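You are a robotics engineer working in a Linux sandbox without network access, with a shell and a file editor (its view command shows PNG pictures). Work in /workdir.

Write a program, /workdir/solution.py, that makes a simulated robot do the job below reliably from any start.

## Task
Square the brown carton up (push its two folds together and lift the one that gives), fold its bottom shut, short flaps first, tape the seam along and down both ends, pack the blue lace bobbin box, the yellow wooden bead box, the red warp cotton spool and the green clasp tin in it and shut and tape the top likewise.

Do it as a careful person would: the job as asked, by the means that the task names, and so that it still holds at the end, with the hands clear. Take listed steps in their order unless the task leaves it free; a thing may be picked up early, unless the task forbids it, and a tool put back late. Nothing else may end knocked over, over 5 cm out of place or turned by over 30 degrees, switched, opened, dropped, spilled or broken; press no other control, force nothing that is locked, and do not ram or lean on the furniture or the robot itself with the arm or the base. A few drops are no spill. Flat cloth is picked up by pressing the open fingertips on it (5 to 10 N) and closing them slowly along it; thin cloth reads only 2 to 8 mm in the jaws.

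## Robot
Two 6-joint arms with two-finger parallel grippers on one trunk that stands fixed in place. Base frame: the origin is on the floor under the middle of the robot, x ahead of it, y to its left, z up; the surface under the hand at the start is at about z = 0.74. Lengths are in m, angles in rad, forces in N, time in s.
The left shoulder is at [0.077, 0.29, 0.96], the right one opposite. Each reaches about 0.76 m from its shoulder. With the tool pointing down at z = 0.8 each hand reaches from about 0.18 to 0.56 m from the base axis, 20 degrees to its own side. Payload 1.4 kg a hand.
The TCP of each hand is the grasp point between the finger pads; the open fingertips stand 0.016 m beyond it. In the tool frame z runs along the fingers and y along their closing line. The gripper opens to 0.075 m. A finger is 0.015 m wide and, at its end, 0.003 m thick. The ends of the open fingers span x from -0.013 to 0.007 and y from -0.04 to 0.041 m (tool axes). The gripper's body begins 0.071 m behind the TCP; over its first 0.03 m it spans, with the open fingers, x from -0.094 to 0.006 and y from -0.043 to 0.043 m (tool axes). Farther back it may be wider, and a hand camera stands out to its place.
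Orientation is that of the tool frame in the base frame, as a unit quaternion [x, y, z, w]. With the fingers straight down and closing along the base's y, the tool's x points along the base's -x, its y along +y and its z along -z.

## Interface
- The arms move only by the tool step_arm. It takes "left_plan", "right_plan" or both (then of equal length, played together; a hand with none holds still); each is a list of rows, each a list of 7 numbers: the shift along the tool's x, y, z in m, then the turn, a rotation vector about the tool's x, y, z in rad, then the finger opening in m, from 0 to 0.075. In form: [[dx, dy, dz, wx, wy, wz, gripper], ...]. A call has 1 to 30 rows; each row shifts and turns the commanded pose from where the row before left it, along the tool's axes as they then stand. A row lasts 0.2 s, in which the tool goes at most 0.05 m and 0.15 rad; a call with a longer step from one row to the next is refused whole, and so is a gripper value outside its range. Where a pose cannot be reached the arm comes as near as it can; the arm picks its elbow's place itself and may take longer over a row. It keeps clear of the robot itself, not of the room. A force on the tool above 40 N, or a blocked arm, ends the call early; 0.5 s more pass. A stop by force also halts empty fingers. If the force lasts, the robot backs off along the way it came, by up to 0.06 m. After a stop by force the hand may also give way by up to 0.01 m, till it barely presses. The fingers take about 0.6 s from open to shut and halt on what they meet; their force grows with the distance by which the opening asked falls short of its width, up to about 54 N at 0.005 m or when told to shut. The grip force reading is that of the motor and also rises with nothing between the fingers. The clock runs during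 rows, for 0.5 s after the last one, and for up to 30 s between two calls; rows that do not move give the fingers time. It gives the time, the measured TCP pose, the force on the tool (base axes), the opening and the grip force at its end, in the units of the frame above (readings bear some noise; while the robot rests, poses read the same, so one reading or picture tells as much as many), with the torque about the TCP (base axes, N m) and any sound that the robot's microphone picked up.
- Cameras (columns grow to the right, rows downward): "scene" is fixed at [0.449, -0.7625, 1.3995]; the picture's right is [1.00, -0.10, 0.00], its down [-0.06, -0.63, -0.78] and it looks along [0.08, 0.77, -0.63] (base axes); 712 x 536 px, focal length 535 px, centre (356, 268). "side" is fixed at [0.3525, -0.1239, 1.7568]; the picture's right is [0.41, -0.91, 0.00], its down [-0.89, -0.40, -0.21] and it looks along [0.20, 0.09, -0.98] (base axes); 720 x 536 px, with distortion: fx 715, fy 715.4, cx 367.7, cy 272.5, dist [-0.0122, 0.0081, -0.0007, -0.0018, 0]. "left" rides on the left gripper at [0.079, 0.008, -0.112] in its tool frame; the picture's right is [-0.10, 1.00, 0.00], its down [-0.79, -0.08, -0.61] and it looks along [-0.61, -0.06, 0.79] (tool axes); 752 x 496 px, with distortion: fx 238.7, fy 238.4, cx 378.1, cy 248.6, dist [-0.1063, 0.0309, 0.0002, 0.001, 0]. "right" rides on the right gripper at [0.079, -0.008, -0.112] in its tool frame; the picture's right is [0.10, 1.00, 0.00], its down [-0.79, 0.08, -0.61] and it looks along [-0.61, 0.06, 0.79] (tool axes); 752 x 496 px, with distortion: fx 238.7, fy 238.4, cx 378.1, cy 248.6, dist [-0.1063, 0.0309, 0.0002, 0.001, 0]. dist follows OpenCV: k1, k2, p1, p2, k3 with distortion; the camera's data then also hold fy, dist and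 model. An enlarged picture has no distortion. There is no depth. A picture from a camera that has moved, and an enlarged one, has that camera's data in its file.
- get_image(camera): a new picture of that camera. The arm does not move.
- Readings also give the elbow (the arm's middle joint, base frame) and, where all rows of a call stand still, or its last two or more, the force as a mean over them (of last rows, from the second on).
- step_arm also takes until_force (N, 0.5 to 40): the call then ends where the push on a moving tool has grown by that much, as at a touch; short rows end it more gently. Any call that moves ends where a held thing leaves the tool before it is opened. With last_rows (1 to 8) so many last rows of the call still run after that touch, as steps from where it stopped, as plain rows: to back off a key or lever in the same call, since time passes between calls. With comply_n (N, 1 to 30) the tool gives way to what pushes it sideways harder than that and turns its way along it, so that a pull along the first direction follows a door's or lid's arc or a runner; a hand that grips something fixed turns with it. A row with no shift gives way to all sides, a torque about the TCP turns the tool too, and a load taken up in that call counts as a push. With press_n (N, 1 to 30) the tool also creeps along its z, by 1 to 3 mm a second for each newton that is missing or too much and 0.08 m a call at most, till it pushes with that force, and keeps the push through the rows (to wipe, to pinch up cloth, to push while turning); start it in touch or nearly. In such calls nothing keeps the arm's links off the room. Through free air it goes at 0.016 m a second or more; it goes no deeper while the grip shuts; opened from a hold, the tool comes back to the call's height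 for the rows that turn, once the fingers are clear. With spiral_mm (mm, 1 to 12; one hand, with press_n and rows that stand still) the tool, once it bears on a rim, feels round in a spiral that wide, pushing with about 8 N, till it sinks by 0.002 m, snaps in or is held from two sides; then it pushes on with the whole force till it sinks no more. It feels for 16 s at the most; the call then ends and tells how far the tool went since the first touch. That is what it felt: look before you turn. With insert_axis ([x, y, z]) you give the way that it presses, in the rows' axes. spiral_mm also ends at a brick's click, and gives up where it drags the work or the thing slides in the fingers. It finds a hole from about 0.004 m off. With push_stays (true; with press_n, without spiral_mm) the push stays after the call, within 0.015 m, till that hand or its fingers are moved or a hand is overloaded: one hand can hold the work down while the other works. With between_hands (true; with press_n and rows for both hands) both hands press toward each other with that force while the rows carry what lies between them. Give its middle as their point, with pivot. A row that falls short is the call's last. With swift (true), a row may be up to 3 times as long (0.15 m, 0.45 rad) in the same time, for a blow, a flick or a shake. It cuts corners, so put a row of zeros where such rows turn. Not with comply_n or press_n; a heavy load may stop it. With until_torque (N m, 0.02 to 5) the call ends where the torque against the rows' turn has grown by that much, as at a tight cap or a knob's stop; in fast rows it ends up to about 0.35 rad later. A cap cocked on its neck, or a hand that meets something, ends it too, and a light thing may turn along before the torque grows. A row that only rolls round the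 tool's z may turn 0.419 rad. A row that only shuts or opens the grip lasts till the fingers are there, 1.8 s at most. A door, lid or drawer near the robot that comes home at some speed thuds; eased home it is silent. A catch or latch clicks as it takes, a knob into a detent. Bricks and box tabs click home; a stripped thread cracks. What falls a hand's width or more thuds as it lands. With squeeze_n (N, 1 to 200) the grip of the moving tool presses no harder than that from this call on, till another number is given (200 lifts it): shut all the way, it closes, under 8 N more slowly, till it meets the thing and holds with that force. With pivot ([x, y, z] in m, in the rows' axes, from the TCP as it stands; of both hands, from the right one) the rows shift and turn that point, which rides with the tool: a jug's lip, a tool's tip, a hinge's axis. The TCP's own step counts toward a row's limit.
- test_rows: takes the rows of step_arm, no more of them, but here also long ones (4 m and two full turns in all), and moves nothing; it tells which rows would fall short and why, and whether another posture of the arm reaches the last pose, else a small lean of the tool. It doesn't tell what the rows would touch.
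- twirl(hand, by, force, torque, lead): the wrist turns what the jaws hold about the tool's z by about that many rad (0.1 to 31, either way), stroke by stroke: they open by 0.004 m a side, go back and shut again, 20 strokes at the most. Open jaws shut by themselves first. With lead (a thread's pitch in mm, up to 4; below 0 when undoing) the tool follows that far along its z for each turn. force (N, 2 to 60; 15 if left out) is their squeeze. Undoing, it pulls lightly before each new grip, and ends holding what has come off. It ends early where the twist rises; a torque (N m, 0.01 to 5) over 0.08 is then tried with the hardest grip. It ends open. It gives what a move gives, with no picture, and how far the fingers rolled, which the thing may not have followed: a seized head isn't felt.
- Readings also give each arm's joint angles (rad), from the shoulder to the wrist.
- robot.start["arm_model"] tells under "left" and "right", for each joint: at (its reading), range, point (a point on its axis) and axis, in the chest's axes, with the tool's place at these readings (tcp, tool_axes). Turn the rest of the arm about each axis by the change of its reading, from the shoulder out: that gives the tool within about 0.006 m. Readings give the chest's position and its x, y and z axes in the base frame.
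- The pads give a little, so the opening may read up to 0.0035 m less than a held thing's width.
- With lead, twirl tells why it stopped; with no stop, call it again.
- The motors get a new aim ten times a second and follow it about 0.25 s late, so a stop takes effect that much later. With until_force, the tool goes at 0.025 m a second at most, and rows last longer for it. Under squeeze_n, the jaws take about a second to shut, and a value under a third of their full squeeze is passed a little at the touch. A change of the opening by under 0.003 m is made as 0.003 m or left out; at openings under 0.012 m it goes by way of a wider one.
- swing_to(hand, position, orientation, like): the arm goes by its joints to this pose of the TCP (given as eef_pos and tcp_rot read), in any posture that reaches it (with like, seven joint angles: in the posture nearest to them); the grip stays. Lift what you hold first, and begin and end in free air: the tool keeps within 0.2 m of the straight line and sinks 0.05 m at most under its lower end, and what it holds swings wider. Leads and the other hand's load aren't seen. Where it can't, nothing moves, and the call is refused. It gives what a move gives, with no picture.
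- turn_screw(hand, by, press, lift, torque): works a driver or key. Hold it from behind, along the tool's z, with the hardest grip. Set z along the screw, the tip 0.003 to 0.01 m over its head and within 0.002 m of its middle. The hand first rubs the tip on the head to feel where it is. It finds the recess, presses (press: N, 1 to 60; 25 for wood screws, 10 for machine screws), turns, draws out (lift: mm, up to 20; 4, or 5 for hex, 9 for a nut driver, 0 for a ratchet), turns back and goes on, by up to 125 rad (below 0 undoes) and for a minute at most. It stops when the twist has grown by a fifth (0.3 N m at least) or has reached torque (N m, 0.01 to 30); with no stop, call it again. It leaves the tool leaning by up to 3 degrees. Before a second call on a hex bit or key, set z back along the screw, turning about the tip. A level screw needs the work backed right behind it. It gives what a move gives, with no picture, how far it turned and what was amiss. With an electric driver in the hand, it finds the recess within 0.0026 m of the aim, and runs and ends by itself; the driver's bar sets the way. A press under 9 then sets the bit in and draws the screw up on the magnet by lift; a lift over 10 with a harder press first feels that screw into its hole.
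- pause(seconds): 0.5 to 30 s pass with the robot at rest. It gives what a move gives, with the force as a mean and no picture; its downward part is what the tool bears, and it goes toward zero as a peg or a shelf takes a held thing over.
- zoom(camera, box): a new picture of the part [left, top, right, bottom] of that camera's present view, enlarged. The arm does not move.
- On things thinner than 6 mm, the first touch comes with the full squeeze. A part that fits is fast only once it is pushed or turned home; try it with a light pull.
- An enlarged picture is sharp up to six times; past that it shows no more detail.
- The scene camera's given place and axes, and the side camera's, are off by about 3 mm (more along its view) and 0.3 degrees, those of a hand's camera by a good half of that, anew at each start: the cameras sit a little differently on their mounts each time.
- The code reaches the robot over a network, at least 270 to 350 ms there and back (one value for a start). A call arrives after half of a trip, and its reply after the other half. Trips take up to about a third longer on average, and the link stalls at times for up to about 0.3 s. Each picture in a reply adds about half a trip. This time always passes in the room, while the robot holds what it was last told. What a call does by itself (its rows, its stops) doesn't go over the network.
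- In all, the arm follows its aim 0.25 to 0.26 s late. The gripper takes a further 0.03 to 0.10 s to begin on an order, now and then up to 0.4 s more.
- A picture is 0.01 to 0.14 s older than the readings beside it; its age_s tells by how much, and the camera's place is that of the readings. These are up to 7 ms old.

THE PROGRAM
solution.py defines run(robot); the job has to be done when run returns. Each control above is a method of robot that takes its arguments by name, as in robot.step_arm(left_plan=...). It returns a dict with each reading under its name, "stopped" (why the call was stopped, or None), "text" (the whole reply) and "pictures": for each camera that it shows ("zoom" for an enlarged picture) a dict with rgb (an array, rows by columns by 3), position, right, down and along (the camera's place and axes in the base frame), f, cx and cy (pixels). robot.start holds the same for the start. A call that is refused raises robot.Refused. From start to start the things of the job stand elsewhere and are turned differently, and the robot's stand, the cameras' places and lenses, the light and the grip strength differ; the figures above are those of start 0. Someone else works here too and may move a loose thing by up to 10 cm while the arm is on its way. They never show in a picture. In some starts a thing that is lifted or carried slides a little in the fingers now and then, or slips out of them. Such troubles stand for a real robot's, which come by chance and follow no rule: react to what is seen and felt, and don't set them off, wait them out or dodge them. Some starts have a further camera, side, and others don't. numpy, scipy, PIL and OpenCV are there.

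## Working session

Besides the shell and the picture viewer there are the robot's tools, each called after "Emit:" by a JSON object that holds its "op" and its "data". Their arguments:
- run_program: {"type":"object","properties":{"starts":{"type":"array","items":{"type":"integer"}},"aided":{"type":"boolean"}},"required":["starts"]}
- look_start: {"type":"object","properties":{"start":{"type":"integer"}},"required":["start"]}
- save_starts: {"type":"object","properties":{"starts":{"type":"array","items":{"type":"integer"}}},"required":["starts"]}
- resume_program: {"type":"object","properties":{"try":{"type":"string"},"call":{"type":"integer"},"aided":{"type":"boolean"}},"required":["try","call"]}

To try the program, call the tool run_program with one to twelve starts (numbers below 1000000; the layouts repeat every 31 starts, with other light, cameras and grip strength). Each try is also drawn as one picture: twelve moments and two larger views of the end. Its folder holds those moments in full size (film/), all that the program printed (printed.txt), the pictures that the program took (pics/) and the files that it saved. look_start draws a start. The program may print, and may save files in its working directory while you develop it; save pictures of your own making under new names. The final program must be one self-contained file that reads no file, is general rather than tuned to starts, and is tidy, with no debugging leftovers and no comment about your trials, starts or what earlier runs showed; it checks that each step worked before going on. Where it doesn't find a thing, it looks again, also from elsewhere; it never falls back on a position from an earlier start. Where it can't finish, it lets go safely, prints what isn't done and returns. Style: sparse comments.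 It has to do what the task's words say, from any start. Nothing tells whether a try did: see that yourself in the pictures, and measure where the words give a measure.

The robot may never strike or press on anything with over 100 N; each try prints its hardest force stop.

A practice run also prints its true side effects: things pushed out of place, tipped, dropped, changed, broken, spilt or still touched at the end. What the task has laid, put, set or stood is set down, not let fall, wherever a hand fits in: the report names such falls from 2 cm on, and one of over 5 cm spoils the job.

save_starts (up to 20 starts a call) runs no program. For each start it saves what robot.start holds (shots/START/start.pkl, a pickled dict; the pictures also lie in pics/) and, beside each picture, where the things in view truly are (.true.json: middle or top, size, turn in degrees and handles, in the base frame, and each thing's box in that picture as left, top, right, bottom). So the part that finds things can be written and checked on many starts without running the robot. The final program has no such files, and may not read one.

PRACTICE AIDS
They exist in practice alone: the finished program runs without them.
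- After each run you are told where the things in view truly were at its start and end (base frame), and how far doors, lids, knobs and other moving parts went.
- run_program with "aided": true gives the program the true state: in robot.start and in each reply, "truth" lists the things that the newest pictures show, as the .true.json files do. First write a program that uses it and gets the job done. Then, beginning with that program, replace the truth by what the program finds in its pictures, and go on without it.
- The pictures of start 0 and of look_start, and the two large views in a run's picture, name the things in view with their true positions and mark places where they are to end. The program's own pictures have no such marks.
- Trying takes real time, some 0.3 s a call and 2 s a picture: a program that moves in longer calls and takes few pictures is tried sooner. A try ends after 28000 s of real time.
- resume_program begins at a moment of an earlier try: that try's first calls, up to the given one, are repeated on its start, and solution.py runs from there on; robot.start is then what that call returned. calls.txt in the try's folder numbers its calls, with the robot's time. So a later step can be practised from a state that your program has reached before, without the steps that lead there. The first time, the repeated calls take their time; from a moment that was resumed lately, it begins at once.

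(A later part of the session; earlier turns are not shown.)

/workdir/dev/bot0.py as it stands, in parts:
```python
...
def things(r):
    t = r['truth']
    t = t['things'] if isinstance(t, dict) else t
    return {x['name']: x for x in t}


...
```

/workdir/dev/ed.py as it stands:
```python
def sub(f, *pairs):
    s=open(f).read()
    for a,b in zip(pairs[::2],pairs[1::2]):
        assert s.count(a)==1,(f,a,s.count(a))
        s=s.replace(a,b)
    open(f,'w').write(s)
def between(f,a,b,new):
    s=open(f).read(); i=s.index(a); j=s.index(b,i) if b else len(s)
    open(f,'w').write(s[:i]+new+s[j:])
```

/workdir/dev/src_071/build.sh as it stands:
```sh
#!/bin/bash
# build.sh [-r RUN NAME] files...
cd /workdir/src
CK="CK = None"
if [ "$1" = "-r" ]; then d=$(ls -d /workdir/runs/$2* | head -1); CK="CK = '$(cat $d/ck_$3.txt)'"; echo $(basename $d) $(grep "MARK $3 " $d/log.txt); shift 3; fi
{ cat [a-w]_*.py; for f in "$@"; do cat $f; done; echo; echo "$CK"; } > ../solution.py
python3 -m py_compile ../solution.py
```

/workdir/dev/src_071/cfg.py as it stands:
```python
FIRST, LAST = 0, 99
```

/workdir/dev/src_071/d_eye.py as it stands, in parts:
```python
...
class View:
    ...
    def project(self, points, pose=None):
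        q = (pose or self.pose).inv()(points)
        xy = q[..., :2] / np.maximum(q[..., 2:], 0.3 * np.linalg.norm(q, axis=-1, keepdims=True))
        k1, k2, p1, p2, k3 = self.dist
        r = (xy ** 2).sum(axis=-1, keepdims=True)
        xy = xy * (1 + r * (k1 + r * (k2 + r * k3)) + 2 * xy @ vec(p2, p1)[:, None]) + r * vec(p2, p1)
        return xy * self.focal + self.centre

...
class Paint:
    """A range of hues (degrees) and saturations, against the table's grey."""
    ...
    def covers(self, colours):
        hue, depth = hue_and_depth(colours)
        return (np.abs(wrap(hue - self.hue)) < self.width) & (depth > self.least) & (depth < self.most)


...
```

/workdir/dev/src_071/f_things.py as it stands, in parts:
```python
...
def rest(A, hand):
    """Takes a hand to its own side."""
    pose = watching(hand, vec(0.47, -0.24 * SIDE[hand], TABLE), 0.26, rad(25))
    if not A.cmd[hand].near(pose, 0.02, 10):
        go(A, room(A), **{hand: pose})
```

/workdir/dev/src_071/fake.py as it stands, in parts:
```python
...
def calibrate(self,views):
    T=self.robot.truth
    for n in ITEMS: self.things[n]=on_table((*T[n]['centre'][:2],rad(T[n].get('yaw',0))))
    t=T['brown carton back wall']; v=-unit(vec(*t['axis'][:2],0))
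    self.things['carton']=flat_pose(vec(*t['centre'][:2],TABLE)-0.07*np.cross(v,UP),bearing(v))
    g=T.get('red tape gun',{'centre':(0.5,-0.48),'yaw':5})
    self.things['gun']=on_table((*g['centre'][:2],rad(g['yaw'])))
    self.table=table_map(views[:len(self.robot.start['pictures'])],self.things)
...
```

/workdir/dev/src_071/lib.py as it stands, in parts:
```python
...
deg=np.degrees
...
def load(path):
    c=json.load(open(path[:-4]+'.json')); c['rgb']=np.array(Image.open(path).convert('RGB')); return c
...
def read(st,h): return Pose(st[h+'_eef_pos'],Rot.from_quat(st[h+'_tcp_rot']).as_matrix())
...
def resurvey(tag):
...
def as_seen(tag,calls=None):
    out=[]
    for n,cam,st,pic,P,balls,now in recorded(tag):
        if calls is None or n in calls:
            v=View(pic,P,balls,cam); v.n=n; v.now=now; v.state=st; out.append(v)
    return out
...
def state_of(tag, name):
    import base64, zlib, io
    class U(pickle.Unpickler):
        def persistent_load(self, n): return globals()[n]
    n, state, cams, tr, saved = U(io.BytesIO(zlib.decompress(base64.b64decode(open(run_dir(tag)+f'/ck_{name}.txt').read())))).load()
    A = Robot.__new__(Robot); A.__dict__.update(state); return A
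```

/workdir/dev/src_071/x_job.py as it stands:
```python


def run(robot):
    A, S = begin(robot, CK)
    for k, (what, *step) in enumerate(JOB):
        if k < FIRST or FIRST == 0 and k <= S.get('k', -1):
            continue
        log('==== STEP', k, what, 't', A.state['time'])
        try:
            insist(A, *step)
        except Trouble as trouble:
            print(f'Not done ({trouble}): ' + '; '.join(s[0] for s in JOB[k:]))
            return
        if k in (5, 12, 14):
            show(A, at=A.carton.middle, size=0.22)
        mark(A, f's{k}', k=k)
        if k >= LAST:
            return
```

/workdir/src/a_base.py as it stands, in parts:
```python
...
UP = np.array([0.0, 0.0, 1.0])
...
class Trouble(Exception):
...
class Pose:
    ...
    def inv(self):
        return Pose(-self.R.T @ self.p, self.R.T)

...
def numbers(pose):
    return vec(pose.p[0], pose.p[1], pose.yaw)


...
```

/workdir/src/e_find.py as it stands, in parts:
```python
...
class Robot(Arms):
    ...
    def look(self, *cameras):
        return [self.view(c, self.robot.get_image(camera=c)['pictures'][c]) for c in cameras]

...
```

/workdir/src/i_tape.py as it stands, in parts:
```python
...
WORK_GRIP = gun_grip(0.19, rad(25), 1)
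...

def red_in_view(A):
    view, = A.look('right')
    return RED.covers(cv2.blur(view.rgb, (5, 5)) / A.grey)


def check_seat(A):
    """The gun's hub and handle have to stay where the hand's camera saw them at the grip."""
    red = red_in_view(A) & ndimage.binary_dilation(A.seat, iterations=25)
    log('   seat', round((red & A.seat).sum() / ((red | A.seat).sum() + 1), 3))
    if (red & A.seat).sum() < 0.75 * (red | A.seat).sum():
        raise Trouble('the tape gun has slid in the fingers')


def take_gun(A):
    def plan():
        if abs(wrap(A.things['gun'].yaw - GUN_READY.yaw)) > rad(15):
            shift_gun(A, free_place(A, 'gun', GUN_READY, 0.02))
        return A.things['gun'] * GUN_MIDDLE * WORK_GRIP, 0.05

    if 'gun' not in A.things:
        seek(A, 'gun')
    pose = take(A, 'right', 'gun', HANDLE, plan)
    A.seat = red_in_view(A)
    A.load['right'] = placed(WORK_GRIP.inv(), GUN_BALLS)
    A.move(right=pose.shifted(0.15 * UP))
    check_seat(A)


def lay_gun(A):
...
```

View /tmp/m.png

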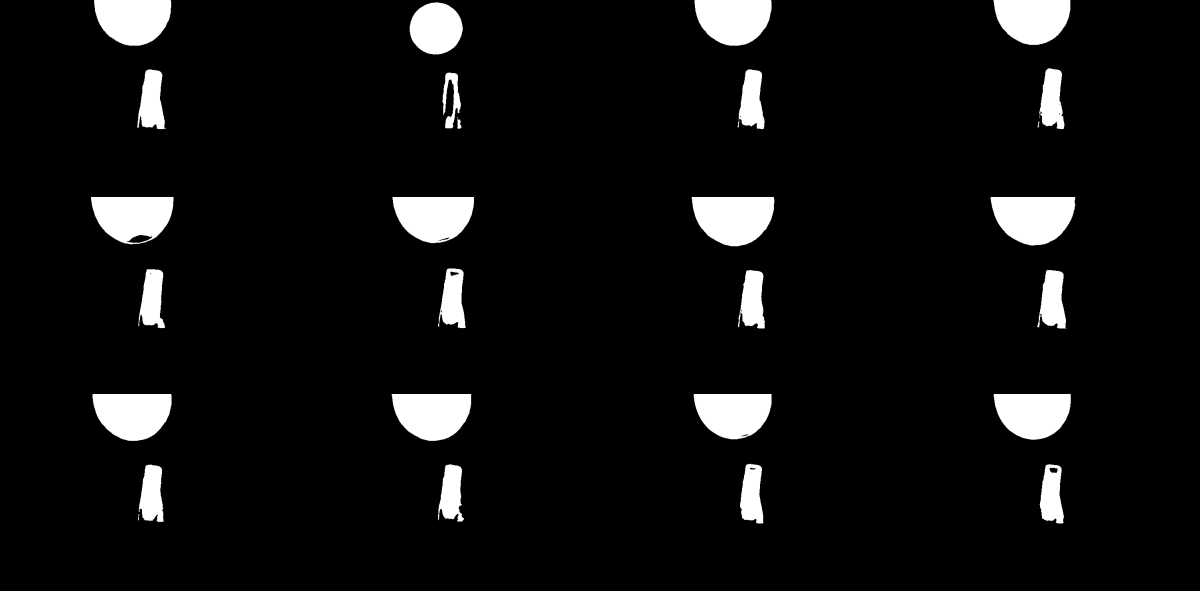

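```bash
cd /workdir/src; cat > /tmp/e.py <<'EOF'
exec(open('/workdir/dev/ed.py').read())
between('i_tape.py', "def red_in_view(A):", "def take_gun(A):", '''def hub_in_view(A):
    """The outline of the held gun's red hub in the hand camera's picture."""
    view, = A.look('right')
    red = Paint(2, 13, 0.33).covers(cv2.blur(view.rgb, (5, 5)) / view.grey).astype(np.uint8)
    inside = view.project((A.read('right') * WORK_GRIP.inv())([(-0.118, 0.058, 0.026)]))[0]
    blobs = [cv2.convexHull(c) for c in cv2.findContours(red, cv2.RETR_EXTERNAL, cv2.CHAIN_APPROX_SIMPLE)[0]]
    if not blobs:
        raise Trouble('the tape gun is not seen in the hand')
    return max(blobs, key=lambda blob: cv2.pointPolygonTest(blob, tuple(inside), True)).astype(np.float32)


def check_seat(A, seat):
    hub = hub_in_view(A)
    shared = cv2.intersectConvexConvex(hub, seat)[0] / max(cv2.contourArea(hub), cv2.contourArea(seat), 1)
    log('   seat', round(shared, 3), cv2.contourArea(hub))
    if shared < 0.84:
        raise Trouble('the tape gun has slid in the fingers')


''')
sub('i_tape.py', "    A.seat = red_in_view(A)\n", "    seat = hub_in_view(A)\n", """0.15 * UP))
    check_seat(A)
""", """0.15 * UP))
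    check_seat(A, seat)
    return seat
""", "    check_seat(A)\n", "    check_seat(A, seat)\n", "    take_gun(A)\n    approach", "    seat = take_gun(A)\n    approach")
EOF
python3 /tmp/e.py; cat > /tmp/t.py <<'EOF'
exec(open('/workdir/src/lib.py').read())
def log(*a): print(*a)
class F: pass
for tag in '071_start9','071_start11','071_start12','071_start14','071_start3':
    seat=None; S=state_of(tag,'s4')
    for v in as_seen(tag):
        if v.name=='right' and 0.019<v.state['right_opening']<0.0235 and v.state['right_eef_pos'][2]>0.85 and v.state['left_opening']>0.05:
            S.state=v.state; S.look=lambda c:[v]
            if seat is None: seat=hub_in_view(S); print(tag, v.project((S.read('right') * WORK_GRIP.inv())([(-0.118, 0.058, 0.026)]))[0], cv2.boundingRect(seat))
            try: check_seat(S,seat)
            except Trouble as t: print(t)
for tag in '071_start6','071_start10':
    A,views,T=resurvey(tag); A.calibrate(views)
    print({n:(numbers(p)[:2].round(3),round(deg(p.yaw)%180)) for n,p in A.things.items()})
EOF
python3 /tmp/t.py | grep -vE 'spots|find (c|g|r)|arm|all'; cat fake.py | head -70
```

```text
071_start9 [335.1561  68.5298] (236, 0, 193, 115)
   seat 1.0 17664.5
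   seat 0.635 13476.5
the tape gun has slid in the fingers
   seat 0.992 17688.0
   seat 0.969 17136.0
071_start11 [332.6069  70.7619] (228, 0, 207, 120)
   seat 1.0 19218.0
   seat 0.958 18472.5
071_start12 [331.3561  71.0842] (230, 0, 207, 124)
   seat 1.0 20137.5
   seat 0.986 20052.5
071_start14 [332.2193  69.4953] (232, 0, 198, 119)
   seat 1.0 18490.0
   seat 0.991 18517.0
071_start3 [336.9229  70.0296] (235, 0, 195, 114)
   seat 1.0 17497.5
   seat 0.99 17550.0
   find blue lace bobbin box [0.3722 0.2177 1.4008] 0.86 456
   find yellow wooden bead box [ 0.6333  0.2408 -2.5744] 0.89 206
{'carton': (array([ 0.443, -0.118]), 180), 'gun': (array([ 0.463, -0.433]), 11), 'blue lace bobbin box': (array([0.371, 0.219]), 80), 'yellow wooden bead box': (array([0.634, 0.243]), 33), 'red warp cotton spool': (array([0.582, 0.094]), 71), 'green clasp tin': (array([0.464, 0.117]), 110)}
   find blue lace bobbin box [0.4163 0.1595 2.7366] 0.88 425
   find yellow wooden bead box [ 0.4708  0.047  -2.5963] 0.93 457
{'carton': (array([ 0.421, -0.195]), 15), 'gun': (array([ 0.474, -0.496]), 28), 'blue lace bobbin box': (array([0.417, 0.161]), 157), 'yellow wooden bead box': (array([0.471, 0.048]), 31), 'red warp cotton spool': (array([0.613, 0.125]), 106), 'green clasp tin': (array([0.652, 0.027]), 179)}
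"""Dry run of solution.py on a perfect robot: catches typos and reach problems."""
import sys,pickle,json,os,numpy as np
from scipy.spatial.transform import Rotation as Rot
os.makedirs('/tmp/fake',exist_ok=True); os.chdir('/tmp/fake')
s=int(sys.argv[1]); ns={'__name__':'solution'}
exec(open('/workdir/solution.py').read(),ns)
class R:
    class Refused(Exception): pass
    def __init__(r):
        r.start=pickle.load(open(f'/workdir/shots/{s}/start.pkl','rb'))
        r.start['truth']=[t for c in r.start['pictures'] for t in json.load(open(f'/workdir/shots/{s}/pics/000_{c}.true.json'))['things']]
        r.st={k:v for k,v in r.start.items() if k not in('pictures','truth')}; r.st['text']=''; r.st['heard']='rip snap'
        if ns.get('CK'):
            cmd=ns['loads'](ns['zlib'].decompress(ns['base64'].b64decode(ns['CK'])))[1]['sent']
            for h,P in cmd.items(): r.st[h+'_eef_pos']=r.start[h+'_eef_pos']=P.p; r.st[h+'_tcp_rot']=r.start[h+'_tcp_rot']=Rot.from_matrix(P.R).as_quat()
    def step_arm(r,**k):
        for h in('left','right'):
            p=np.array(r.st[h+'_eef_pos']);Q=Rot.from_quat(r.st[h+'_tcp_rot'])
            for w in k.get(h+'_plan',[]):
                assert np.linalg.norm(w[:3])<=.0501 and np.linalg.norm(w[3:6])<=.1501,w
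                p=p+Q.apply(w[:3]);Q=Q*Rot.from_rotvec(w[3:6]);r.st[h+'_opening']=w[6]
            r.st[h+'_eef_pos']=p;r.st[h+'_tcp_rot']=Q.as_quat()
        r.st['time']+=.85+.2*len(k.get('left_plan',k.get('right_plan')))
        return dict(r.st)
    def swing_to(r,**k): return dict(r.st)
    def pause(r,seconds): r.st['time']+=seconds; return dict(r.st)
    def get_image(r,camera): return {'pictures':{camera:r.start['pictures'][camera]},'truth':r.start['truth']}
    def zoom(r,camera,box): return {'pictures':{'zoom':r.start['pictures'][camera]},'truth':r.start['truth']}
ns['Robot'].feel=lambda self,**p:self.move(**p)
ns['FAKE']=True
exec("""
Carton.fitted=lambda self,*a,**k:setattr(self,'support',1-0.01*abs(self.tilt)*len(k)) or self
Carton.short_flaps_down=lambda self,*a:True
Carton.taped=lambda self,*a:np.ones(3)
spot=lambda *a:True
find_packed=lambda A,n,*g:A.packed.update({n:g[0]}) or True
WIDTH=[0]
_take=take
def take(A,hand,name,width,plan):
    WIDTH[0]=width; return _take(A,hand,name,width,plan)
Arms.opening=lambda self,h:self.held[h][1] if h in self.held else self.grip[h] or WIDTH[0]
def calibrate(self,views):
    T=self.robot.truth
    for n in ITEMS: self.things[n]=on_table((*T[n]['centre'][:2],rad(T[n].get('yaw',0))))
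    t=T['brown carton back wall']; v=-unit(vec(*t['axis'][:2],0))
    self.things['carton']=flat_pose(vec(*t['centre'][:2],TABLE)-0.07*np.cross(v,UP),bearing(v))
    g=T.get('red tape gun',{'centre':(0.5,-0.48),'yaw':5})
    self.things['gun']=on_table((*g['centre'][:2],rad(g['yaw'])))
    self.table=table_map(views[:len(self.robot.start['pictures'])],self.things)
Robot.calibrate=calibrate
Robot.look=lambda self,*c:[None]
Carton.other_end_=0
LOW_SPOTS=[]
_report=report
def report(self,track,aim):
    _report(self,track,aim)
    if 'left' in track and not self.held:
        for p in track['left']:
            b=placed(p,hand_balls(self.grip['left'])); LOW_SPOTS.append((self.robot.n,b[b[:,2]-b[:,3]<0.79]))
""",ns)
src=open('/workdir/solution.py').read()
exec(src[src.index('def square(A)'):src.index('# ---',src.index('def square(A)'))].replace('0.002 < closer < 0.03','True'),ns)
if len(sys.argv)>2: exec(sys.argv[2],ns)
ns['run'](R())
L=open('log.txt').read().split('\n')
print('\n'.join(l[:150] for l in L if any(w in l for w in ('!!','STEP','plan','stance','pack')))); print([l for l in L if l.startswith('#')][-1])
pickle.dump(ns['LOW_SPOTS'],open('low.pkl','wb'))
```

```bash
cd /workdir/src; sed -i 's/^spot=lambda \*a:True/spot=lambda *a:True\nhub_in_view=check_seat=lambda *a:None/' fake.py; ./build.sh dev.py x_job.py cfg.py; (python3 fake.py 5 | grep -vE 'plan|stance|pack ' | tail -25); grep span /tmp/fake/log.txt
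```

```text
==== STEP 0 find the things t 0.0
==== STEP 1 make room t 24.549999999999997
==== STEP 2 square the carton up t 77.05000000000003
   !!MARGIN right 1.3 call 55 row 10 [ 40.  67.  37.  87. 102. -51.]
   !!MARGIN right 1.4 call 57 row 1 [ 40.  64.  40.  87. 104. -52.]
==== STEP 3 stand it bottom up t 122.10000000000001
==== STEP 4 fold the bottom shut t 145.4
==== STEP 5 tape the bottom t 199.45000000000005
==== STEP 6 change ends t 288.0
==== STEP 7 turn the carton over t 288.0
==== STEP 8 open the top t 337.8
   !!route right 2 0.001 [0.051 0.013]
   !!APART 0.013 row 13 of 14 call 239
==== STEP 13 fold the top shut t 582.5499999999996
==== STEP 14 tape the top t 645.2999999999995
==== STEP 15 put the tape gun back t 733.8499999999996
#314 t749 r [423 -504 837] e[0 0 0|0 -0 -0] F[-0 -0 0] o50.0 ['']
   span 6 0.1069
   span 6 0.1067
```

```bash
cd /workdir; grep -B12 -A4 'APART' /tmp/fake/log.txt | cut -c1-130; grep -B8 -A3 '!!route' runs/071_start15/log.txt | cut -c1-130; grep -c 'would meet' runs/07*/log.txt | grep -v ':0'; grep -h 'APART' runs/07*/log.txt | head
```

```text
#229 t540 l [538 202 800] e[-0 0 -0|-0 -0 -0] F[-0 0 0] o71.0 ['']
#230 t541 l [538 202 765] e[-0 0 -0|-0 -0 -0] F[-0 0 0] o71.0 ['']
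#231 t543 l [538 202 765] e[-0 0 -0|-0 -0 -0] F[-0 0 0] o49.0 ['']
#232 t544 l [538 202 830] e[-0 0 -0|-0 -0 -0] F[-0 0 0] o49.0 ['']
#233 t547 l [402 55 830] e[-0 0 -0|-0 -0 -0] F[-0 0 0] o49.0 ['']
#234 t549 l [402 55 777] e[-0 0 -0|-0 -0 -0] F[-0 0 0] o49.0 ['']
#235 t550 l [402 55 764] e[-0 0 -0|-0 -0 -0] F[-0 0 0] o49.0 ['']
#236 t552 l [402 55 764] e[-0 0 -0|-0 -0 -0] F[-0 0 0] o71.0 ['']
#237 t553 l [402 55 840] e[-0 0 -0|-0 -0 -0] F[-0 0 0] o71.0 ['']
#238 t556 l [352 257 971] e[-0 0 -0|-0 -0 -0] F[-0 0 0] o71.0 ['']
   pack green clasp tin [-28.  31.   5.   6.] [ 0.0115 -0.1025  0.0011 -0.0654] 0.49
   !!route right 2 0.001 [0.051 0.013]
   !!APART 0.013 row 13 of 14 call 239
#239 t559 r [366 78 833] e[0 0 0|0 -0 0] F[-0 -0 0] o73.0 ['']
#240 t561 r [384 68 799] e[0 0 0|0 -0 0] F[-0 -0 0] o73.0 ['']
#241 t562 r [399 58 769] e[0 0 0|0 -0 0] F[-0 -0 0] o73.0 ['']
#242 t564 r [399 58 769] e[0 0 0|0 -0 0] F[-0 -0 0] o49.0 ['']
#393 t717 l [402 55 827] e[-1 0 -3|0 0 -0] F[4 -1 -2] o48.2 
#394 t719 l [403 54 777] e[1 -1 0|-0 0 -0] F[-1 0 1] o48.2 
#395 t720 l [403 54 765] e[1 -1 1|0 0 -0] F[-1 0 1] o48.2 
#396 t722 l [403 54 765] e[1 -1 1|-0 0 -0] F[1 -1 1] o72.2 
#397 t724 l [402 54 838] e[0 -1 -2|0 0 -0] F[-0 0 -1] o72.2 
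   spot green clasp tin [0.405  0.055  0.1584] [0.4057 0.0535 0.1584] 0.58 59 ([0.406, 0.052, 0.758], -1.0, 0)
#399 t726 l [353 256 969] e[1 -1 -2|0 1 0] F[3 -1 2] o72.2 
   pack green clasp tin [-34.  31.   5.   4.] [ 0.0106 -0.0512  0.0014 -0.067 ] 0.55
   !!route right 2 0.001 [0.045 0.02 ]
#400 t735 r [361 68 836] e[-3 -4 3|0 1 0] F[-2 -4 1] o74.9 
   spot green clasp tin [0.4057 0.0535 0.1584] [0.4086 0.0528 0.1584] 0.65 61 ([0.406, 0.052, 0.758], -1.0, 0)
#402 t736 r [386 60 802] e[0 -3 3|0 0 -0] F[-1 0 1] o74.9 
runs/070_start1/log.txt:16
runs/070_start5/log.txt:1
runs/071_start11/log.txt:2
runs/071_start5/log.txt:4
   !!APART -0.009 row 11 of 12 call 398
   !!APART -0.009 row 0 of 1 call 400
   !!APART 0.003 row 1 of 3 call 402
   !!APART 0.008 row 2 of 9 call 403
   !!APART -0.011 row 11 of 12 call 417
   !!APART -0.011 row 0 of 1 call 419
   !!APART 0.003 row 1 of 3 call 421
   !!APART 0.008 row 2 of 9 call 422
   !!APART -0.007 row 11 of 12 call 436
   !!APART -0.007 row 0 of 1 call 438
```

```bash
cd /workdir; grep -B3 -A2 'would meet' runs/071_start11/log.txt | cut -c1-250; python3 - <<'EOF'
import pickle
for n,c,st in pickle.load(open('/workdir/runs/071_start11/rec.pkl','rb')):
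    if 'would meet' in st['text'] or 'out of reach' in st['text']: print(n,[l for l in st['text'].split('\n') if 'out of reach' in l])
EOF
```

```text
#57 t129 r [352 -260 972] e[-0 -2 0|0 0 0] F[0 -0 -1] o49.9 
== MARK s1 call 57
==== STEP 2 square the carton up t 128.8
#58 t131 l [324 79 916] e[4 3 -4|1 -0 -0] F[3 -0 1] o75.1 ["right hand out of reach, approached as far as the arm can: row 7 (row 7: the arm would meet the robot's body; "]
#58 t131 r [254 -227 932] e[2 -2 1|-0 1 -1] F[2 -1 2] o74.8 
#60 t133 r [253 -227 931] e[2 -2 1|-0 1 -1] F[0 -1 -0] o74.8 ["right hand out of reach, approached as far as the arm can: row 1 (row 1: the arm would meet the robot's body; "]
   spot carton [ 0.3823 -0.1295  0.4836] [ 0.3834 -0.1294  0.4916] 0.75 508 None
#65 t138 l [359 -34 813] e[1 -2 -0|-0 -0 -0] F[-3 3 1] o0.0 
58 ["right hand out of reach, approached as far as the arm can: row 7 (row 7: the arm would meet the robot's body; short by 0.003 m and 0.017 rad)"]
60 ["right hand out of reach, approached as far as the arm can: row 1 (row 1: the arm would meet the robot's body; short by 0.003 m and 0.017 rad)"]
```

```bash
cd /workdir/src; sed -i 's/vec(0.47, -0.24 \* SIDE\[hand\], TABLE)/vec(0.47, -0.285 * SIDE[hand], TABLE)/' f_things.py; grep -n '0.285' f_things.py; ./build.sh dev.py x_job.py cfg.py
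```

```text
156:    pose = watching(hand, vec(0.47, -0.285 * SIDE[hand], TABLE), 0.26, rad(25))
```

Emit:
{"op": "run_program", "data": {"starts": [5,9,10,16,17,18,19,20,21,22,23,24], "aided": true}}

```text
start 5: the program ran to its end; ended at 1183 s after 660 calls; force stops 0; side effects: none; picture: runs/072_start5/film.png
truly, at the start (base frame, m): blue lace bobbin box middle [0.41, 0.165, 0.754], turned 71.0 degrees; brown carton inside top [0.411, -0.088, 0.813], turned -107.0 degrees; yellow wooden bead box middle [0.639, -0.003, 0.758], turned 157.0 degrees; red warp cotton spool middle [0.552, 0.099, 0.761], turned 39.0 degrees; green clasp tin middle [0.538, 0.205, 0.757], turned 111.0 degrees; brown carton back bottom flap middle [0.331, -0.21, 0.75], turned to 0.0 degrees (shut 90.0, open 0.0); brown carton front bottom flap middle [0.372, -0.076, 0.741], turned to 0.0 degrees (shut 90.0, open 0.0); brown carton back wall middle [0.413, -0.235, 0.75], turned to 178.0 degrees (shut 90.0, open 0.0); brown carton right bottom flap middle [0.325, -0.24, 0.744], turned to -0.0 degrees (shut 90.0, open 0.0); brown carton left bottom flap middle [0.384, -0.049, 0.747], turned to 0.0 degrees (shut 90.0, open 0.0); brown carton right wall middle [0.404, -0.264, 0.744], turned to 2.0 degrees (shut 90.0, open 0.0); brown carton left wall middle [0.463, -0.073, 0.747], turned to 2.0 degrees (shut 90.0, open 0.0); brown carton back top flap middle [0.494, -0.26, 0.75], turned to 0.0 degrees (shut 90.0, open 0.0); brown carton front top flap middle [0.535, -0.126, 0.741], turned to 0.0 degrees (shut 90.0, open 0.0); brown carton right top flap middle [0.482, -0.288, 0.744], turned to -0.0 degrees (shut 90.0, open 0.0); brown carton left top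 flap middle [0.541, -0.097, 0.747], turned to 0.0 degrees (shut 90.0, open 0.0)
truly, at the end (base frame, m): brown carton middle [0.476, -0.095, 0.791], turned -46.0 degrees; red tape gun middle [0.552, -0.529, 0.769], turned 30.0 degrees; brown carton left top flap middle [0.38, -0.097, 0.838], turned to 90.0 degrees (shut 90.0, open 0.0); brown carton left wall middle [0.355, -0.072, 0.791], turned to 88.7 degrees (shut 90.0, open 0.0); brown carton front top flap middle [0.45, -0.119, 0.841], turned to 90.3 degrees (shut 90.0, open 0.0); brown carton back top flap middle [0.4, -0.172, 0.841], turned to 90.2 degrees (shut 90.0, open 0.0); brown carton right top flap middle [0.471, -0.194, 0.838], turned to 90.0 degrees (shut 90.0, open 0.0); brown carton back wall middle [0.375, -0.196, 0.791], turned to 91.3 degrees (shut 90.0, open 0.0); brown carton right wall middle [0.496, -0.219, 0.791], turned to 88.7 degrees (shut 90.0, open 0.0); door lever middle [0.189, 0.472, 1.021], turned to -0.0 degrees (shut 0.0, open 40.0)
truly, parts that move: brown carton back bottom flap turns from 90 (shut) to 0 (open) degrees: 0 at the start, -30.3 to 90.5 on the way, 90 at the end; brown carton front bottom flap turns from 90 (shut) to 0 (open) degrees: 0 at the start, 0 to 90.5 on the way, 90 at the end; brown carton back wall turns from 90 (shut) to 0 (open) degrees: 178 at the start, 45 to 178 on the way, 91.3 at the end; brown carton right bottom flap turns from 90 (shut) to 0 (open) degrees: -0 at the start, -0 to 160.5 on the way, 89.7 at the end; brown carton left bottom flap turns from 90 (shut) to 0 (open) degrees: 0 at the start, 0 to 156.7 on the way, 89.8 at the end; brown carton right wall turns from 90 (shut) to 0 (open) degrees: 2 at the start, 2 to 135 on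 the way, 88.7 at the end; brown carton left wall turns from 90 (shut) to 0 (open) degrees: 2 at the start, 2 to 135 on the way, 88.7 at the end; brown carton back top flap turns from 90 (shut) to 0 (open) degrees: 0 at the start, -0.7 to 90.3 on the way, 90.2 at the end
Setback: the green clasp tin slipped from the fingers

start 9: the program ran to its end; ended at 1027 s after 554 calls; force stops 0; side effects: none; picture: runs/072_start9/film.png
truly, at the start (base frame, m): brown carton middle [0.418, -0.097, 0.741], turned -50.0 degrees; blue lace bobbin box middle [0.324, 0.104, 0.754], turned -13.0 degrees; brown carton inside top [0.383, -0.126, 0.813], turned -50.0 degrees; yellow wooden bead box middle [0.347, 0.186, 0.758], turned 14.0 degrees; red warp cotton spool middle [0.462, 0.129, 0.761], turned -90.0 degrees; green clasp tin middle [0.608, 0.032, 0.757], turned 39.0 degrees; brown carton left bottom flap middle [0.335, -0.126, 0.747], turned to 0.0 degrees (shut 90.0, open 0.0); brown carton front bottom flap middle [0.352, -0.152, 0.741], turned to 0.0 degrees (shut 90.0, open 0.0); brown carton left wall middle [0.398, -0.074, 0.747], turned to 2.0 degrees (shut 90.0, open 0.0); brown carton left top flap middle [0.461, -0.021, 0.747], turned to 0.0 degrees (shut 90.0, open 0.0); brown carton back bottom flap middle [0.442, -0.259, 0.75], turned to 0.0 degrees (shut 90.0, open 0.0); brown carton front top flap middle [0.483, -0.042, 0.741], turned to 0.0 degrees (shut 90.0, open 0.0); brown carton back wall middle [0.507, -0.204, 0.75], turned to 178.0 degrees (shut 90.0, open 0.0); brown carton right bottom flap middle [0.464, -0.28, 0.744], turned to -0.0 degrees (shut 90.0, open 0.0); brown carton right wall middle [0.527, -0.228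, 0.744], turned to 2.0 degrees (shut 90.0, open 0.0); brown carton back top flap middle [0.573, -0.15, 0.75], turned to 0.0 degrees (shut 90.0, open 0.0)
truly, at the end (base frame, m): brown carton middle [0.474, -0.105, 0.791], turned -45.0 degrees; red tape gun middle [0.489, -0.464, 0.769], turned 32.0 degrees; brown carton left top flap middle [0.378, -0.109, 0.838], turned to 90.0 degrees (shut 90.0, open 0.0); brown carton left wall middle [0.353, -0.085, 0.791], turned to 88.7 degrees (shut 90.0, open 0.0); brown carton front top flap middle [0.449, -0.13, 0.841], turned to 90.3 degrees (shut 90.0, open 0.0); brown carton back top flap middle [0.4, -0.183, 0.841], turned to 90.2 degrees (shut 90.0, open 0.0); brown carton right wall middle [0.496, -0.229, 0.791], turned to 88.7 degrees (shut 90.0, open 0.0); brown carton right top flap middle [0.47, -0.204, 0.838], turned to 90.0 degrees (shut 90.0, open 0.0); brown carton back wall middle [0.374, -0.208, 0.791], turned to 91.3 degrees (shut 90.0, open 0.0); brown carton back bottom flap middle [0.4, -0.183, 0.741], turned to 90.0 degrees (shut 90.0, open 0.0)
truly, parts that move: brown carton left bottom flap turns from 90 (shut) to 0 (open) degrees: 0 at the start, 0 to 157.9 on the way, 89.7 at the end; brown carton front bottom flap turns from 90 (shut) to 0 (open) degrees: 0 at the start, 0 to 90.5 on the way, 90 at the end; brown carton left wall turns from 90 (shut) to 0 (open) degrees: 2 at the start, 2 to 135 on the way, 88.7 at the end; brown carton left top flap turns from 90 (shut) to 0 (open) degrees: 0 at the start, -86.9 to 141.1 on the way, 90 at the end; brown carton back bottom flap turns from 90 (shut) to 0 (open) degrees: 0 at the start, -30.3 to 90.4 on the way, 90 at the end; brown carton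 front top flap turns from 90 (shut) to 0 (open) degrees: 0 at the start, -2.1 to 90.3 on the way, 90.3 at the end; brown carton back wall turns from 90 (shut) to 0 (open) degrees: 178 at the start, 45 to 178 on the way, 91.3 at the end; brown carton right bottom flap turns from 90 (shut) to 0 (open) degrees: -0 at the start, -0 to 161.3 on the way, 89.7 at the end

start 10: the program ran to its end; ended at 1058 s after 589 calls; force stops 0; side effects: none; picture: runs/072_start10/film.png
truly, at the start (base frame, m): brown carton middle [0.409, -0.129, 0.741], turned -75.0 degrees; blue lace bobbin box middle [0.423, 0.158, 0.754], turned -23.0 degrees; brown carton inside top [0.366, -0.14, 0.813], turned -75.0 degrees; yellow wooden bead box middle [0.478, 0.045, 0.758], turned 31.0 degrees; red warp cotton spool middle [0.62, 0.122, 0.761], turned -64.0 degrees; green clasp tin middle [0.659, 0.024, 0.757], turned -102.0 degrees; brown carton front bottom flap middle [0.327, -0.151, 0.741], turned to 0.0 degrees (shut 90.0, open 0.0); brown carton back bottom flap middle [0.363, -0.286, 0.75], turned to 0.0 degrees (shut 90.0, open 0.0); brown carton left bottom flap middle [0.322, -0.121, 0.747], turned to 0.0 degrees (shut 90.0, open 0.0); brown carton back wall middle [0.445, -0.264, 0.75], turned to 178.0 degrees (shut 90.0, open 0.0); brown carton left wall middle [0.402, -0.1, 0.747], turned to 2.0 degrees (shut 90.0, open 0.0); brown carton right bottom flap middle [0.374, -0.314, 0.744], turned to -0.0 degrees (shut 90.0, open 0.0); brown carton right wall middle [0.453, -0.293, 0.744], turned to 2.0 degrees (shut 90.0, open 0.0); brown carton front top flap middle [0.492, -0.107, 0.741], turned to 0.0 degrees (shut 90.0, open 0.0); brown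 carton left top flap middle [0.481, -0.079, 0.747], turned to 0.0 degrees (shut 90.0, open 0.0); brown carton back top flap middle [0.528, -0.242, 0.75], turned to 0.0 degrees (shut 90.0, open 0.0)
truly, at the end (base frame, m): brown carton middle [0.474, -0.092, 0.791], turned -42.0 degrees; red tape gun middle [0.48, -0.503, 0.769], turned 28.0 degrees; brown carton left top flap middle [0.378, -0.101, 0.838], turned to 90.0 degrees (shut 90.0, open 0.0); brown carton left wall middle [0.351, -0.078, 0.791], turned to 88.8 degrees (shut 90.0, open 0.0); brown carton front top flap middle [0.45, -0.118, 0.841], turned to 90.3 degrees (shut 90.0, open 0.0); brown carton back top flap middle [0.403, -0.174, 0.841], turned to 90.2 degrees (shut 90.0, open 0.0); brown carton right top flap middle [0.475, -0.191, 0.838], turned to 90.0 degrees (shut 90.0, open 0.0); brown carton back wall middle [0.379, -0.2, 0.791], turned to 91.2 degrees (shut 90.0, open 0.0); brown carton right wall middle [0.501, -0.215, 0.791], turned to 88.8 degrees (shut 90.0, open 0.0)
truly, parts that move: brown carton front bottom flap turns from 90 (shut) to 0 (open) degrees: 0 at the start, 0 to 90.5 on the way, 90 at the end; brown carton back bottom flap turns from 90 (shut) to 0 (open) degrees: 0 at the start, -30.7 to 90.4 on the way, 90 at the end; brown carton left bottom flap turns from 90 (shut) to 0 (open) degrees: 0 at the start, 0 to 160.7 on the way, 89.7 at the end; brown carton back wall turns from 90 (shut) to 0 (open) degrees: 178 at the start, 45 to 178 on the way, 91.2 at the end; brown carton left wall turns from 90 (shut) to 0 (open) degrees: 2 at the start, 2 to 135 on the way, 88.8 at the end; brown carton right bottom flap turns from 90 (shut) to 0 (open) degrees: -0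 at the start, -0 to 161.4 on the way, 89.7 at the end; brown carton right wall turns from 90 (shut) to 0 (open) degrees: 2 at the start, 2 to 135 on the way, 88.8 at the end; brown carton front top flap turns from 90 (shut) to 0 (open) degrees: 0 at the start, -4.7 to 90.4 on the way, 90.3 at the end
Setback: a long flap stays up

start 16: the program ran to its end; ended at 570 s after 355 calls; force stops 0; side effects: carton front bottom is still touched; picture: runs/072_start16/film.png
truly, at the start (base frame, m): blue lace bobbin box middle [0.455, 0.167, 0.754], turned -130.0 degrees; brown carton inside top [0.469, -0.103, 0.813], turned -94.0 degrees; yellow wooden bead box middle [0.603, 0.169, 0.758], turned -123.0 degrees; red warp cotton spool middle [0.616, 0.296, 0.761], turned 109.0 degrees; green clasp tin middle [0.603, 0.075, 0.757], turned -155.0 degrees; brown carton front bottom flap middle [0.429, -0.1, 0.741], turned to 0.0 degrees (shut 90.0, open 0.0); brown carton left bottom flap middle [0.434, -0.07, 0.747], turned to 0.0 degrees (shut 90.0, open 0.0); brown carton back bottom flap middle [0.419, -0.239, 0.75], turned to 0.0 degrees (shut 90.0, open 0.0); brown carton right bottom flap middle [0.42, -0.269, 0.744], turned to -0.0 degrees (shut 90.0, open 0.0); brown carton left wall middle [0.516, -0.076, 0.747], turned to 2.0 degrees (shut 90.0, open 0.0); brown carton back wall middle [0.504, -0.245, 0.75], turned to 178.0 degrees (shut 90.0, open 0.0); brown carton right wall middle [0.502, -0.276, 0.744], turned to 2.0 degrees (shut 90.0, open 0.0); brown carton left top flap middle [0.598, -0.082, 0.747], turned to 0.0 degrees (shut 90.0, open 0.0); brown carton front top flap middle [0.599, -0.112, 0.741], turned to 0.0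 degrees (shut 90.0, open 0.0); brown carton back top flap middle [0.589, -0.252, 0.75], turned to 0.0 degrees (shut 90.0, open 0.0); brown carton right top flap middle [0.583, -0.281, 0.744], turned to -0.0 degrees (shut 90.0, open 0.0)
truly, at the end (base frame, m): brown carton middle [0.194, -0.078, 0.704], turned -90.0 degrees; blue lace bobbin box middle [0.455, 0.167, 0.754], turned -130.0 degrees; brown carton inside top [0.195, -0.078, 0.789], turned -90.0 degrees; yellow wooden bead box middle [0.603, 0.169, 0.758], turned -123.0 degrees; red warp cotton spool middle [0.616, 0.296, 0.761], turned 109.0 degrees; green clasp tin middle [0.464, 0.288, 0.758], turned -124.0 degrees; brown carton back bottom flap middle [0.195, -0.079, 0.84], turned to 52.8 degrees (shut 90.0, open 0.0); brown carton back wall middle [0.271, -0.079, 0.826], turned to 90.4 degrees (shut 90.0, open 0.0); brown carton right bottom flap middle [0.195, -0.145, 0.789], turned to 93.1 degrees (shut 90.0, open 0.0); brown carton right wall middle [0.233, -0.18, 0.765], turned to 89.6 degrees (shut 90.0, open 0.0); brown carton front bottom flap middle [0.157, -0.078, 0.766], turned to 66.0 degrees (shut 90.0, open 0.0); brown carton left bottom flap middle [0.196, -0.012, 0.788], turned to 95.4 degrees (shut 90.0, open 0.0); brown carton back top flap middle [0.343, -0.079, 0.78], turned to 0.7 degrees (shut 90.0, open 0.0); brown carton left wall middle [0.233, 0.023, 0.765], turned to 89.6 degrees (shut 90.0, open 0.0); brown carton left top flap middle [0.302, 0.023, 0.721], turned to -0.5 degrees (shut 90.0, open 0.0); brown carton right top flap middle [0.302, -0.18, 0.722], turned to 0.4 degrees (shut 90.0, open 0.0)
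truly, parts that move: brown carton front bottom flap turns from 90 (shut) to 0 (open) degrees: 0 at the start, 0 to 90.5 on the way, 66 at the end; brown carton left bottom flap turns from 90 (shut) to 0 (open) degrees: 0 at the start, 0 to 159 on the way, 95.4 at the end; brown carton back bottom flap turns from 90 (shut) to 0 (open) degrees: 0 at the start, -29.8 to 90.4 on the way, 52.8 at the end; brown carton right bottom flap turns from 90 (shut) to 0 (open) degrees: -0 at the start, -0 to 160.6 on the way, 93.1 at the end; brown carton left wall turns from 90 (shut) to 0 (open) degrees: 2 at the start, 2 to 135 on the way, 89.6 at the end; brown carton back wall turns from 90 (shut) to 0 (open) degrees: 178 at the start, 45 to 178 on the way, 90.4 at the end; brown carton right wall turns from 90 (shut) to 0 (open) degrees: 2 at the start, 2 to 135 on the way, 89.6 at the end; brown carton left top flap turns from 90 (shut) to 0 (open) degrees: 0 at the start, -0.6 to 2.4 on the way, -0.5 at the end
Setback: the carton is not seen clearly
Setback: the carton is not seen clearly
Setback: the carton is not seen clearly
Setback: the carton is not seen clearly
Setback: the carton is not seen clearly
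Setback: the carton is not seen clearly
Not done (the carton is not seen clearly): tape the bottom; change ends; turn the carton over; open the top; pack the blue lace bobbin box; pack the yellow wooden bead box; pack the red warp cotton spool; pack the green clasp tin; fold the top shut; tape the top; put the tape gun back

start 17: the program ran to its end; ended at 1219 s after 781 calls; force stops 0; side effects: pk cotton was dropped, not set down; picture: runs/072_start17/film.png
truly, at the start (base frame, m): brown carton middle [0.387, -0.157, 0.741], turned -65.0 degrees; blue lace bobbin box middle [0.375, 0.101, 0.754], turned 76.0 degrees; brown carton inside top [0.346, -0.176, 0.813], turned -65.0 degrees; yellow wooden bead box middle [0.484, 0.027, 0.758], turned -54.0 degrees; red warp cotton spool middle [0.619, -0.105, 0.761], turned -52.0 degrees; green clasp tin middle [0.545, 0.135, 0.757], turned 13.0 degrees; brown carton front bottom flap middle [0.309, -0.193, 0.741], turned to 0.0 degrees (shut 90.0, open 0.0); brown carton left bottom flap middle [0.3, -0.164, 0.747], turned to 0.0 degrees (shut 90.0, open 0.0); brown carton back bottom flap middle [0.369, -0.32, 0.75], turned to 0.0 degrees (shut 90.0, open 0.0); brown carton left wall middle [0.374, -0.129, 0.747], turned to 2.0 degrees (shut 90.0, open 0.0); brown carton back wall middle [0.446, -0.283, 0.75], turned to 178.0 degrees (shut 90.0, open 0.0); brown carton right bottom flap middle [0.385, -0.345, 0.744], turned to -0.0 degrees (shut 90.0, open 0.0); brown carton left top flap middle [0.448, -0.095, 0.747], turned to 0.0 degrees (shut 90.0, open 0.0); brown carton front top flap middle [0.464, -0.12, 0.741], turned to 0.0 degrees (shut 90.0, open 0.0); brown carton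 back top flap middle [0.523, -0.247, 0.75], turned to 0.0 degrees (shut 90.0, open 0.0); red tape gun middle [0.465, -0.5, 0.769], turned 16.0 degrees
truly, at the end (base frame, m): brown carton middle [0.507, -0.176, 0.791], turned -85.0 degrees; blue lace bobbin box middle [0.476, -0.165, 0.76], turned 96.0 degrees; brown carton inside top [0.436, -0.182, 0.747], turned -85.0 degrees; yellow wooden bead box middle [0.416, -0.143, 0.764], turned 92.0 degrees; red warp cotton spool middle [0.644, -0.256, 0.764], turned -145.0 degrees; green clasp tin middle [0.545, 0.135, 0.757], turned 13.0 degrees; brown carton back top flap middle [0.365, -0.195, 0.877], turned to -0.4 degrees (shut 90.0, open 0.0); brown carton left top flap middle [0.424, -0.059, 0.863], turned to -45.8 degrees (shut 90.0, open 0.0); door lever middle [0.139, 0.472, 1.021], turned to -0.0 degrees (shut 0.0, open 40.0); brown carton front top flap middle [0.507, -0.176, 0.877], turned to -0.1 degrees (shut 90.0, open 0.0); brown carton back wall middle [0.365, -0.195, 0.791], turned to 92.8 degrees (shut 90.0, open 0.0); brown carton right top flap middle [0.448, -0.312, 0.862], turned to -46.8 degrees (shut 90.0, open 0.0); brown carton left wall middle [0.428, -0.084, 0.791], turned to 87.2 degrees (shut 90.0, open 0.0); brown carton right wall middle [0.445, -0.287, 0.791], turned to 87.2 degrees (shut 90.0, open 0.0); brown carton back bottom flap middle [0.401, -0.192, 0.742], turned to 90.0 degrees (shut 90.0, open 0.0); brown carton left bottom flap middle [0.432, -0.12, 0.745], turned to 89.9 degrees (shut 90.0, open 0.0)
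truly, parts that move: brown carton front bottom flap turns from 90 (shut) to 0 (open) degrees: 0 at the start, 0 to 90.5 on the way, 90.2 at the end; brown carton left bottom flap turns from 90 (shut) to 0 (open) degrees: 0 at the start, 0 to 157.9 on the way, 89.9 at the end; brown carton back bottom flap turns from 90 (shut) to 0 (open) degrees: 0 at the start, -29.8 to 90.4 on the way, 90 at the end; brown carton left wall turns from 90 (shut) to 0 (open) degrees: 2 at the start, 2 to 135 on the way, 87.2 at the end; brown carton back wall turns from 90 (shut) to 0 (open) degrees: 178 at the start, 45 to 178 on the way, 92.8 at the end; brown carton right bottom flap turns from 90 (shut) to 0 (open) degrees: -0 at the start, -0.1 to 160.4 on the way, 89.9 at the end; brown carton left top flap turns from 90 (shut) to 0 (open) degrees: 0 at the start, -88.1 to 1.6 on the way, -45.8 at the end; brown carton front top flap turns from 90 (shut) to 0 (open) degrees: 0 at the start, -2.3 to 1.8 on the way, -0.1 at the end
Setback: an arm was stopped (stopped in row 7 (left hand): the arm was blocked; the commanded pose is now the measured one)
Setback: the red warp cotton spool slipped from the fingers
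Setback: the arms came too close
While letting go: the arms came too close
While letting go: the right arm has no free way
Setback: the red warp cotton spool slipped from the fingers
Setback: an arm was stopped (stopped in row 9 (left hand): the arm was blocked; the commanded pose is now the measured one)
Setback: it found no way there; nothing moved
Setback: the red warp cotton spool is nowhere to be seen
Setback: the red warp cotton spool is nowhere to be seen
Setback: the red warp cotton spool does not stay in one place
Setback: the red warp cotton spool is nowhere to be seen
Setback: the red warp cotton spool is nowhere to be seen
Not done (the red warp cotton spool is nowhere to be seen): pack the red warp cotton spool; pack the green clasp tin; fold the top shut; tape the top; put the tape gun back

start 18: the program ran to its end; ended at 1132 s after 630 calls; force stops 0; side effects: none; picture: runs/072_start18/film.png
truly, at the start (base frame, m): blue lace bobbin box middle [0.358, 0.071, 0.754], turned 94.0 degrees; brown carton inside top [0.516, -0.147, 0.813], turned -149.0 degrees; yellow wooden bead box middle [0.582, 0.017, 0.758], turned 20.0 degrees; red warp cotton spool middle [0.544, 0.128, 0.761], turned -39.0 degrees; green clasp tin middle [0.407, 0.189, 0.757], turned -77.0 degrees; brown carton right bottom flap middle [0.351, -0.202, 0.744], turned to -0.0 degrees (shut 90.0, open 0.0); brown carton back bottom flap middle [0.375, -0.183, 0.75], turned to 0.0 degrees (shut 90.0, open 0.0); brown carton right wall middle [0.393, -0.272, 0.744], turned to 2.0 degrees (shut 90.0, open 0.0); brown carton back wall middle [0.419, -0.257, 0.75], turned to 178.0 degrees (shut 90.0, open 0.0); brown carton right top flap middle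 [0.435, -0.343, 0.744], turned to -0.0 degrees (shut 90.0, open 0.0); brown carton back top flap middle [0.462, -0.33, 0.75], turned to 0.0 degrees (shut 90.0, open 0.0); brown carton front bottom flap middle [0.495, -0.112, 0.741], turned to 0.0 degrees (shut 90.0, open 0.0); brown carton left bottom flap middle [0.523, -0.1, 0.747], turned to 0.0 degrees (shut 90.0, open 0.0); door lever middle [0.139, 0.472, 1.021], turned to -0.0 degrees (shut 0.0, open 40.0); brown carton left wall middle [0.565, -0.17, 0.747], turned to 2.0 degrees (shut 90.0, open 0.0); brown carton front top flap middle [0.583, -0.259, 0.741], turned to 0.0 degrees (shut 90.0, open 0.0)
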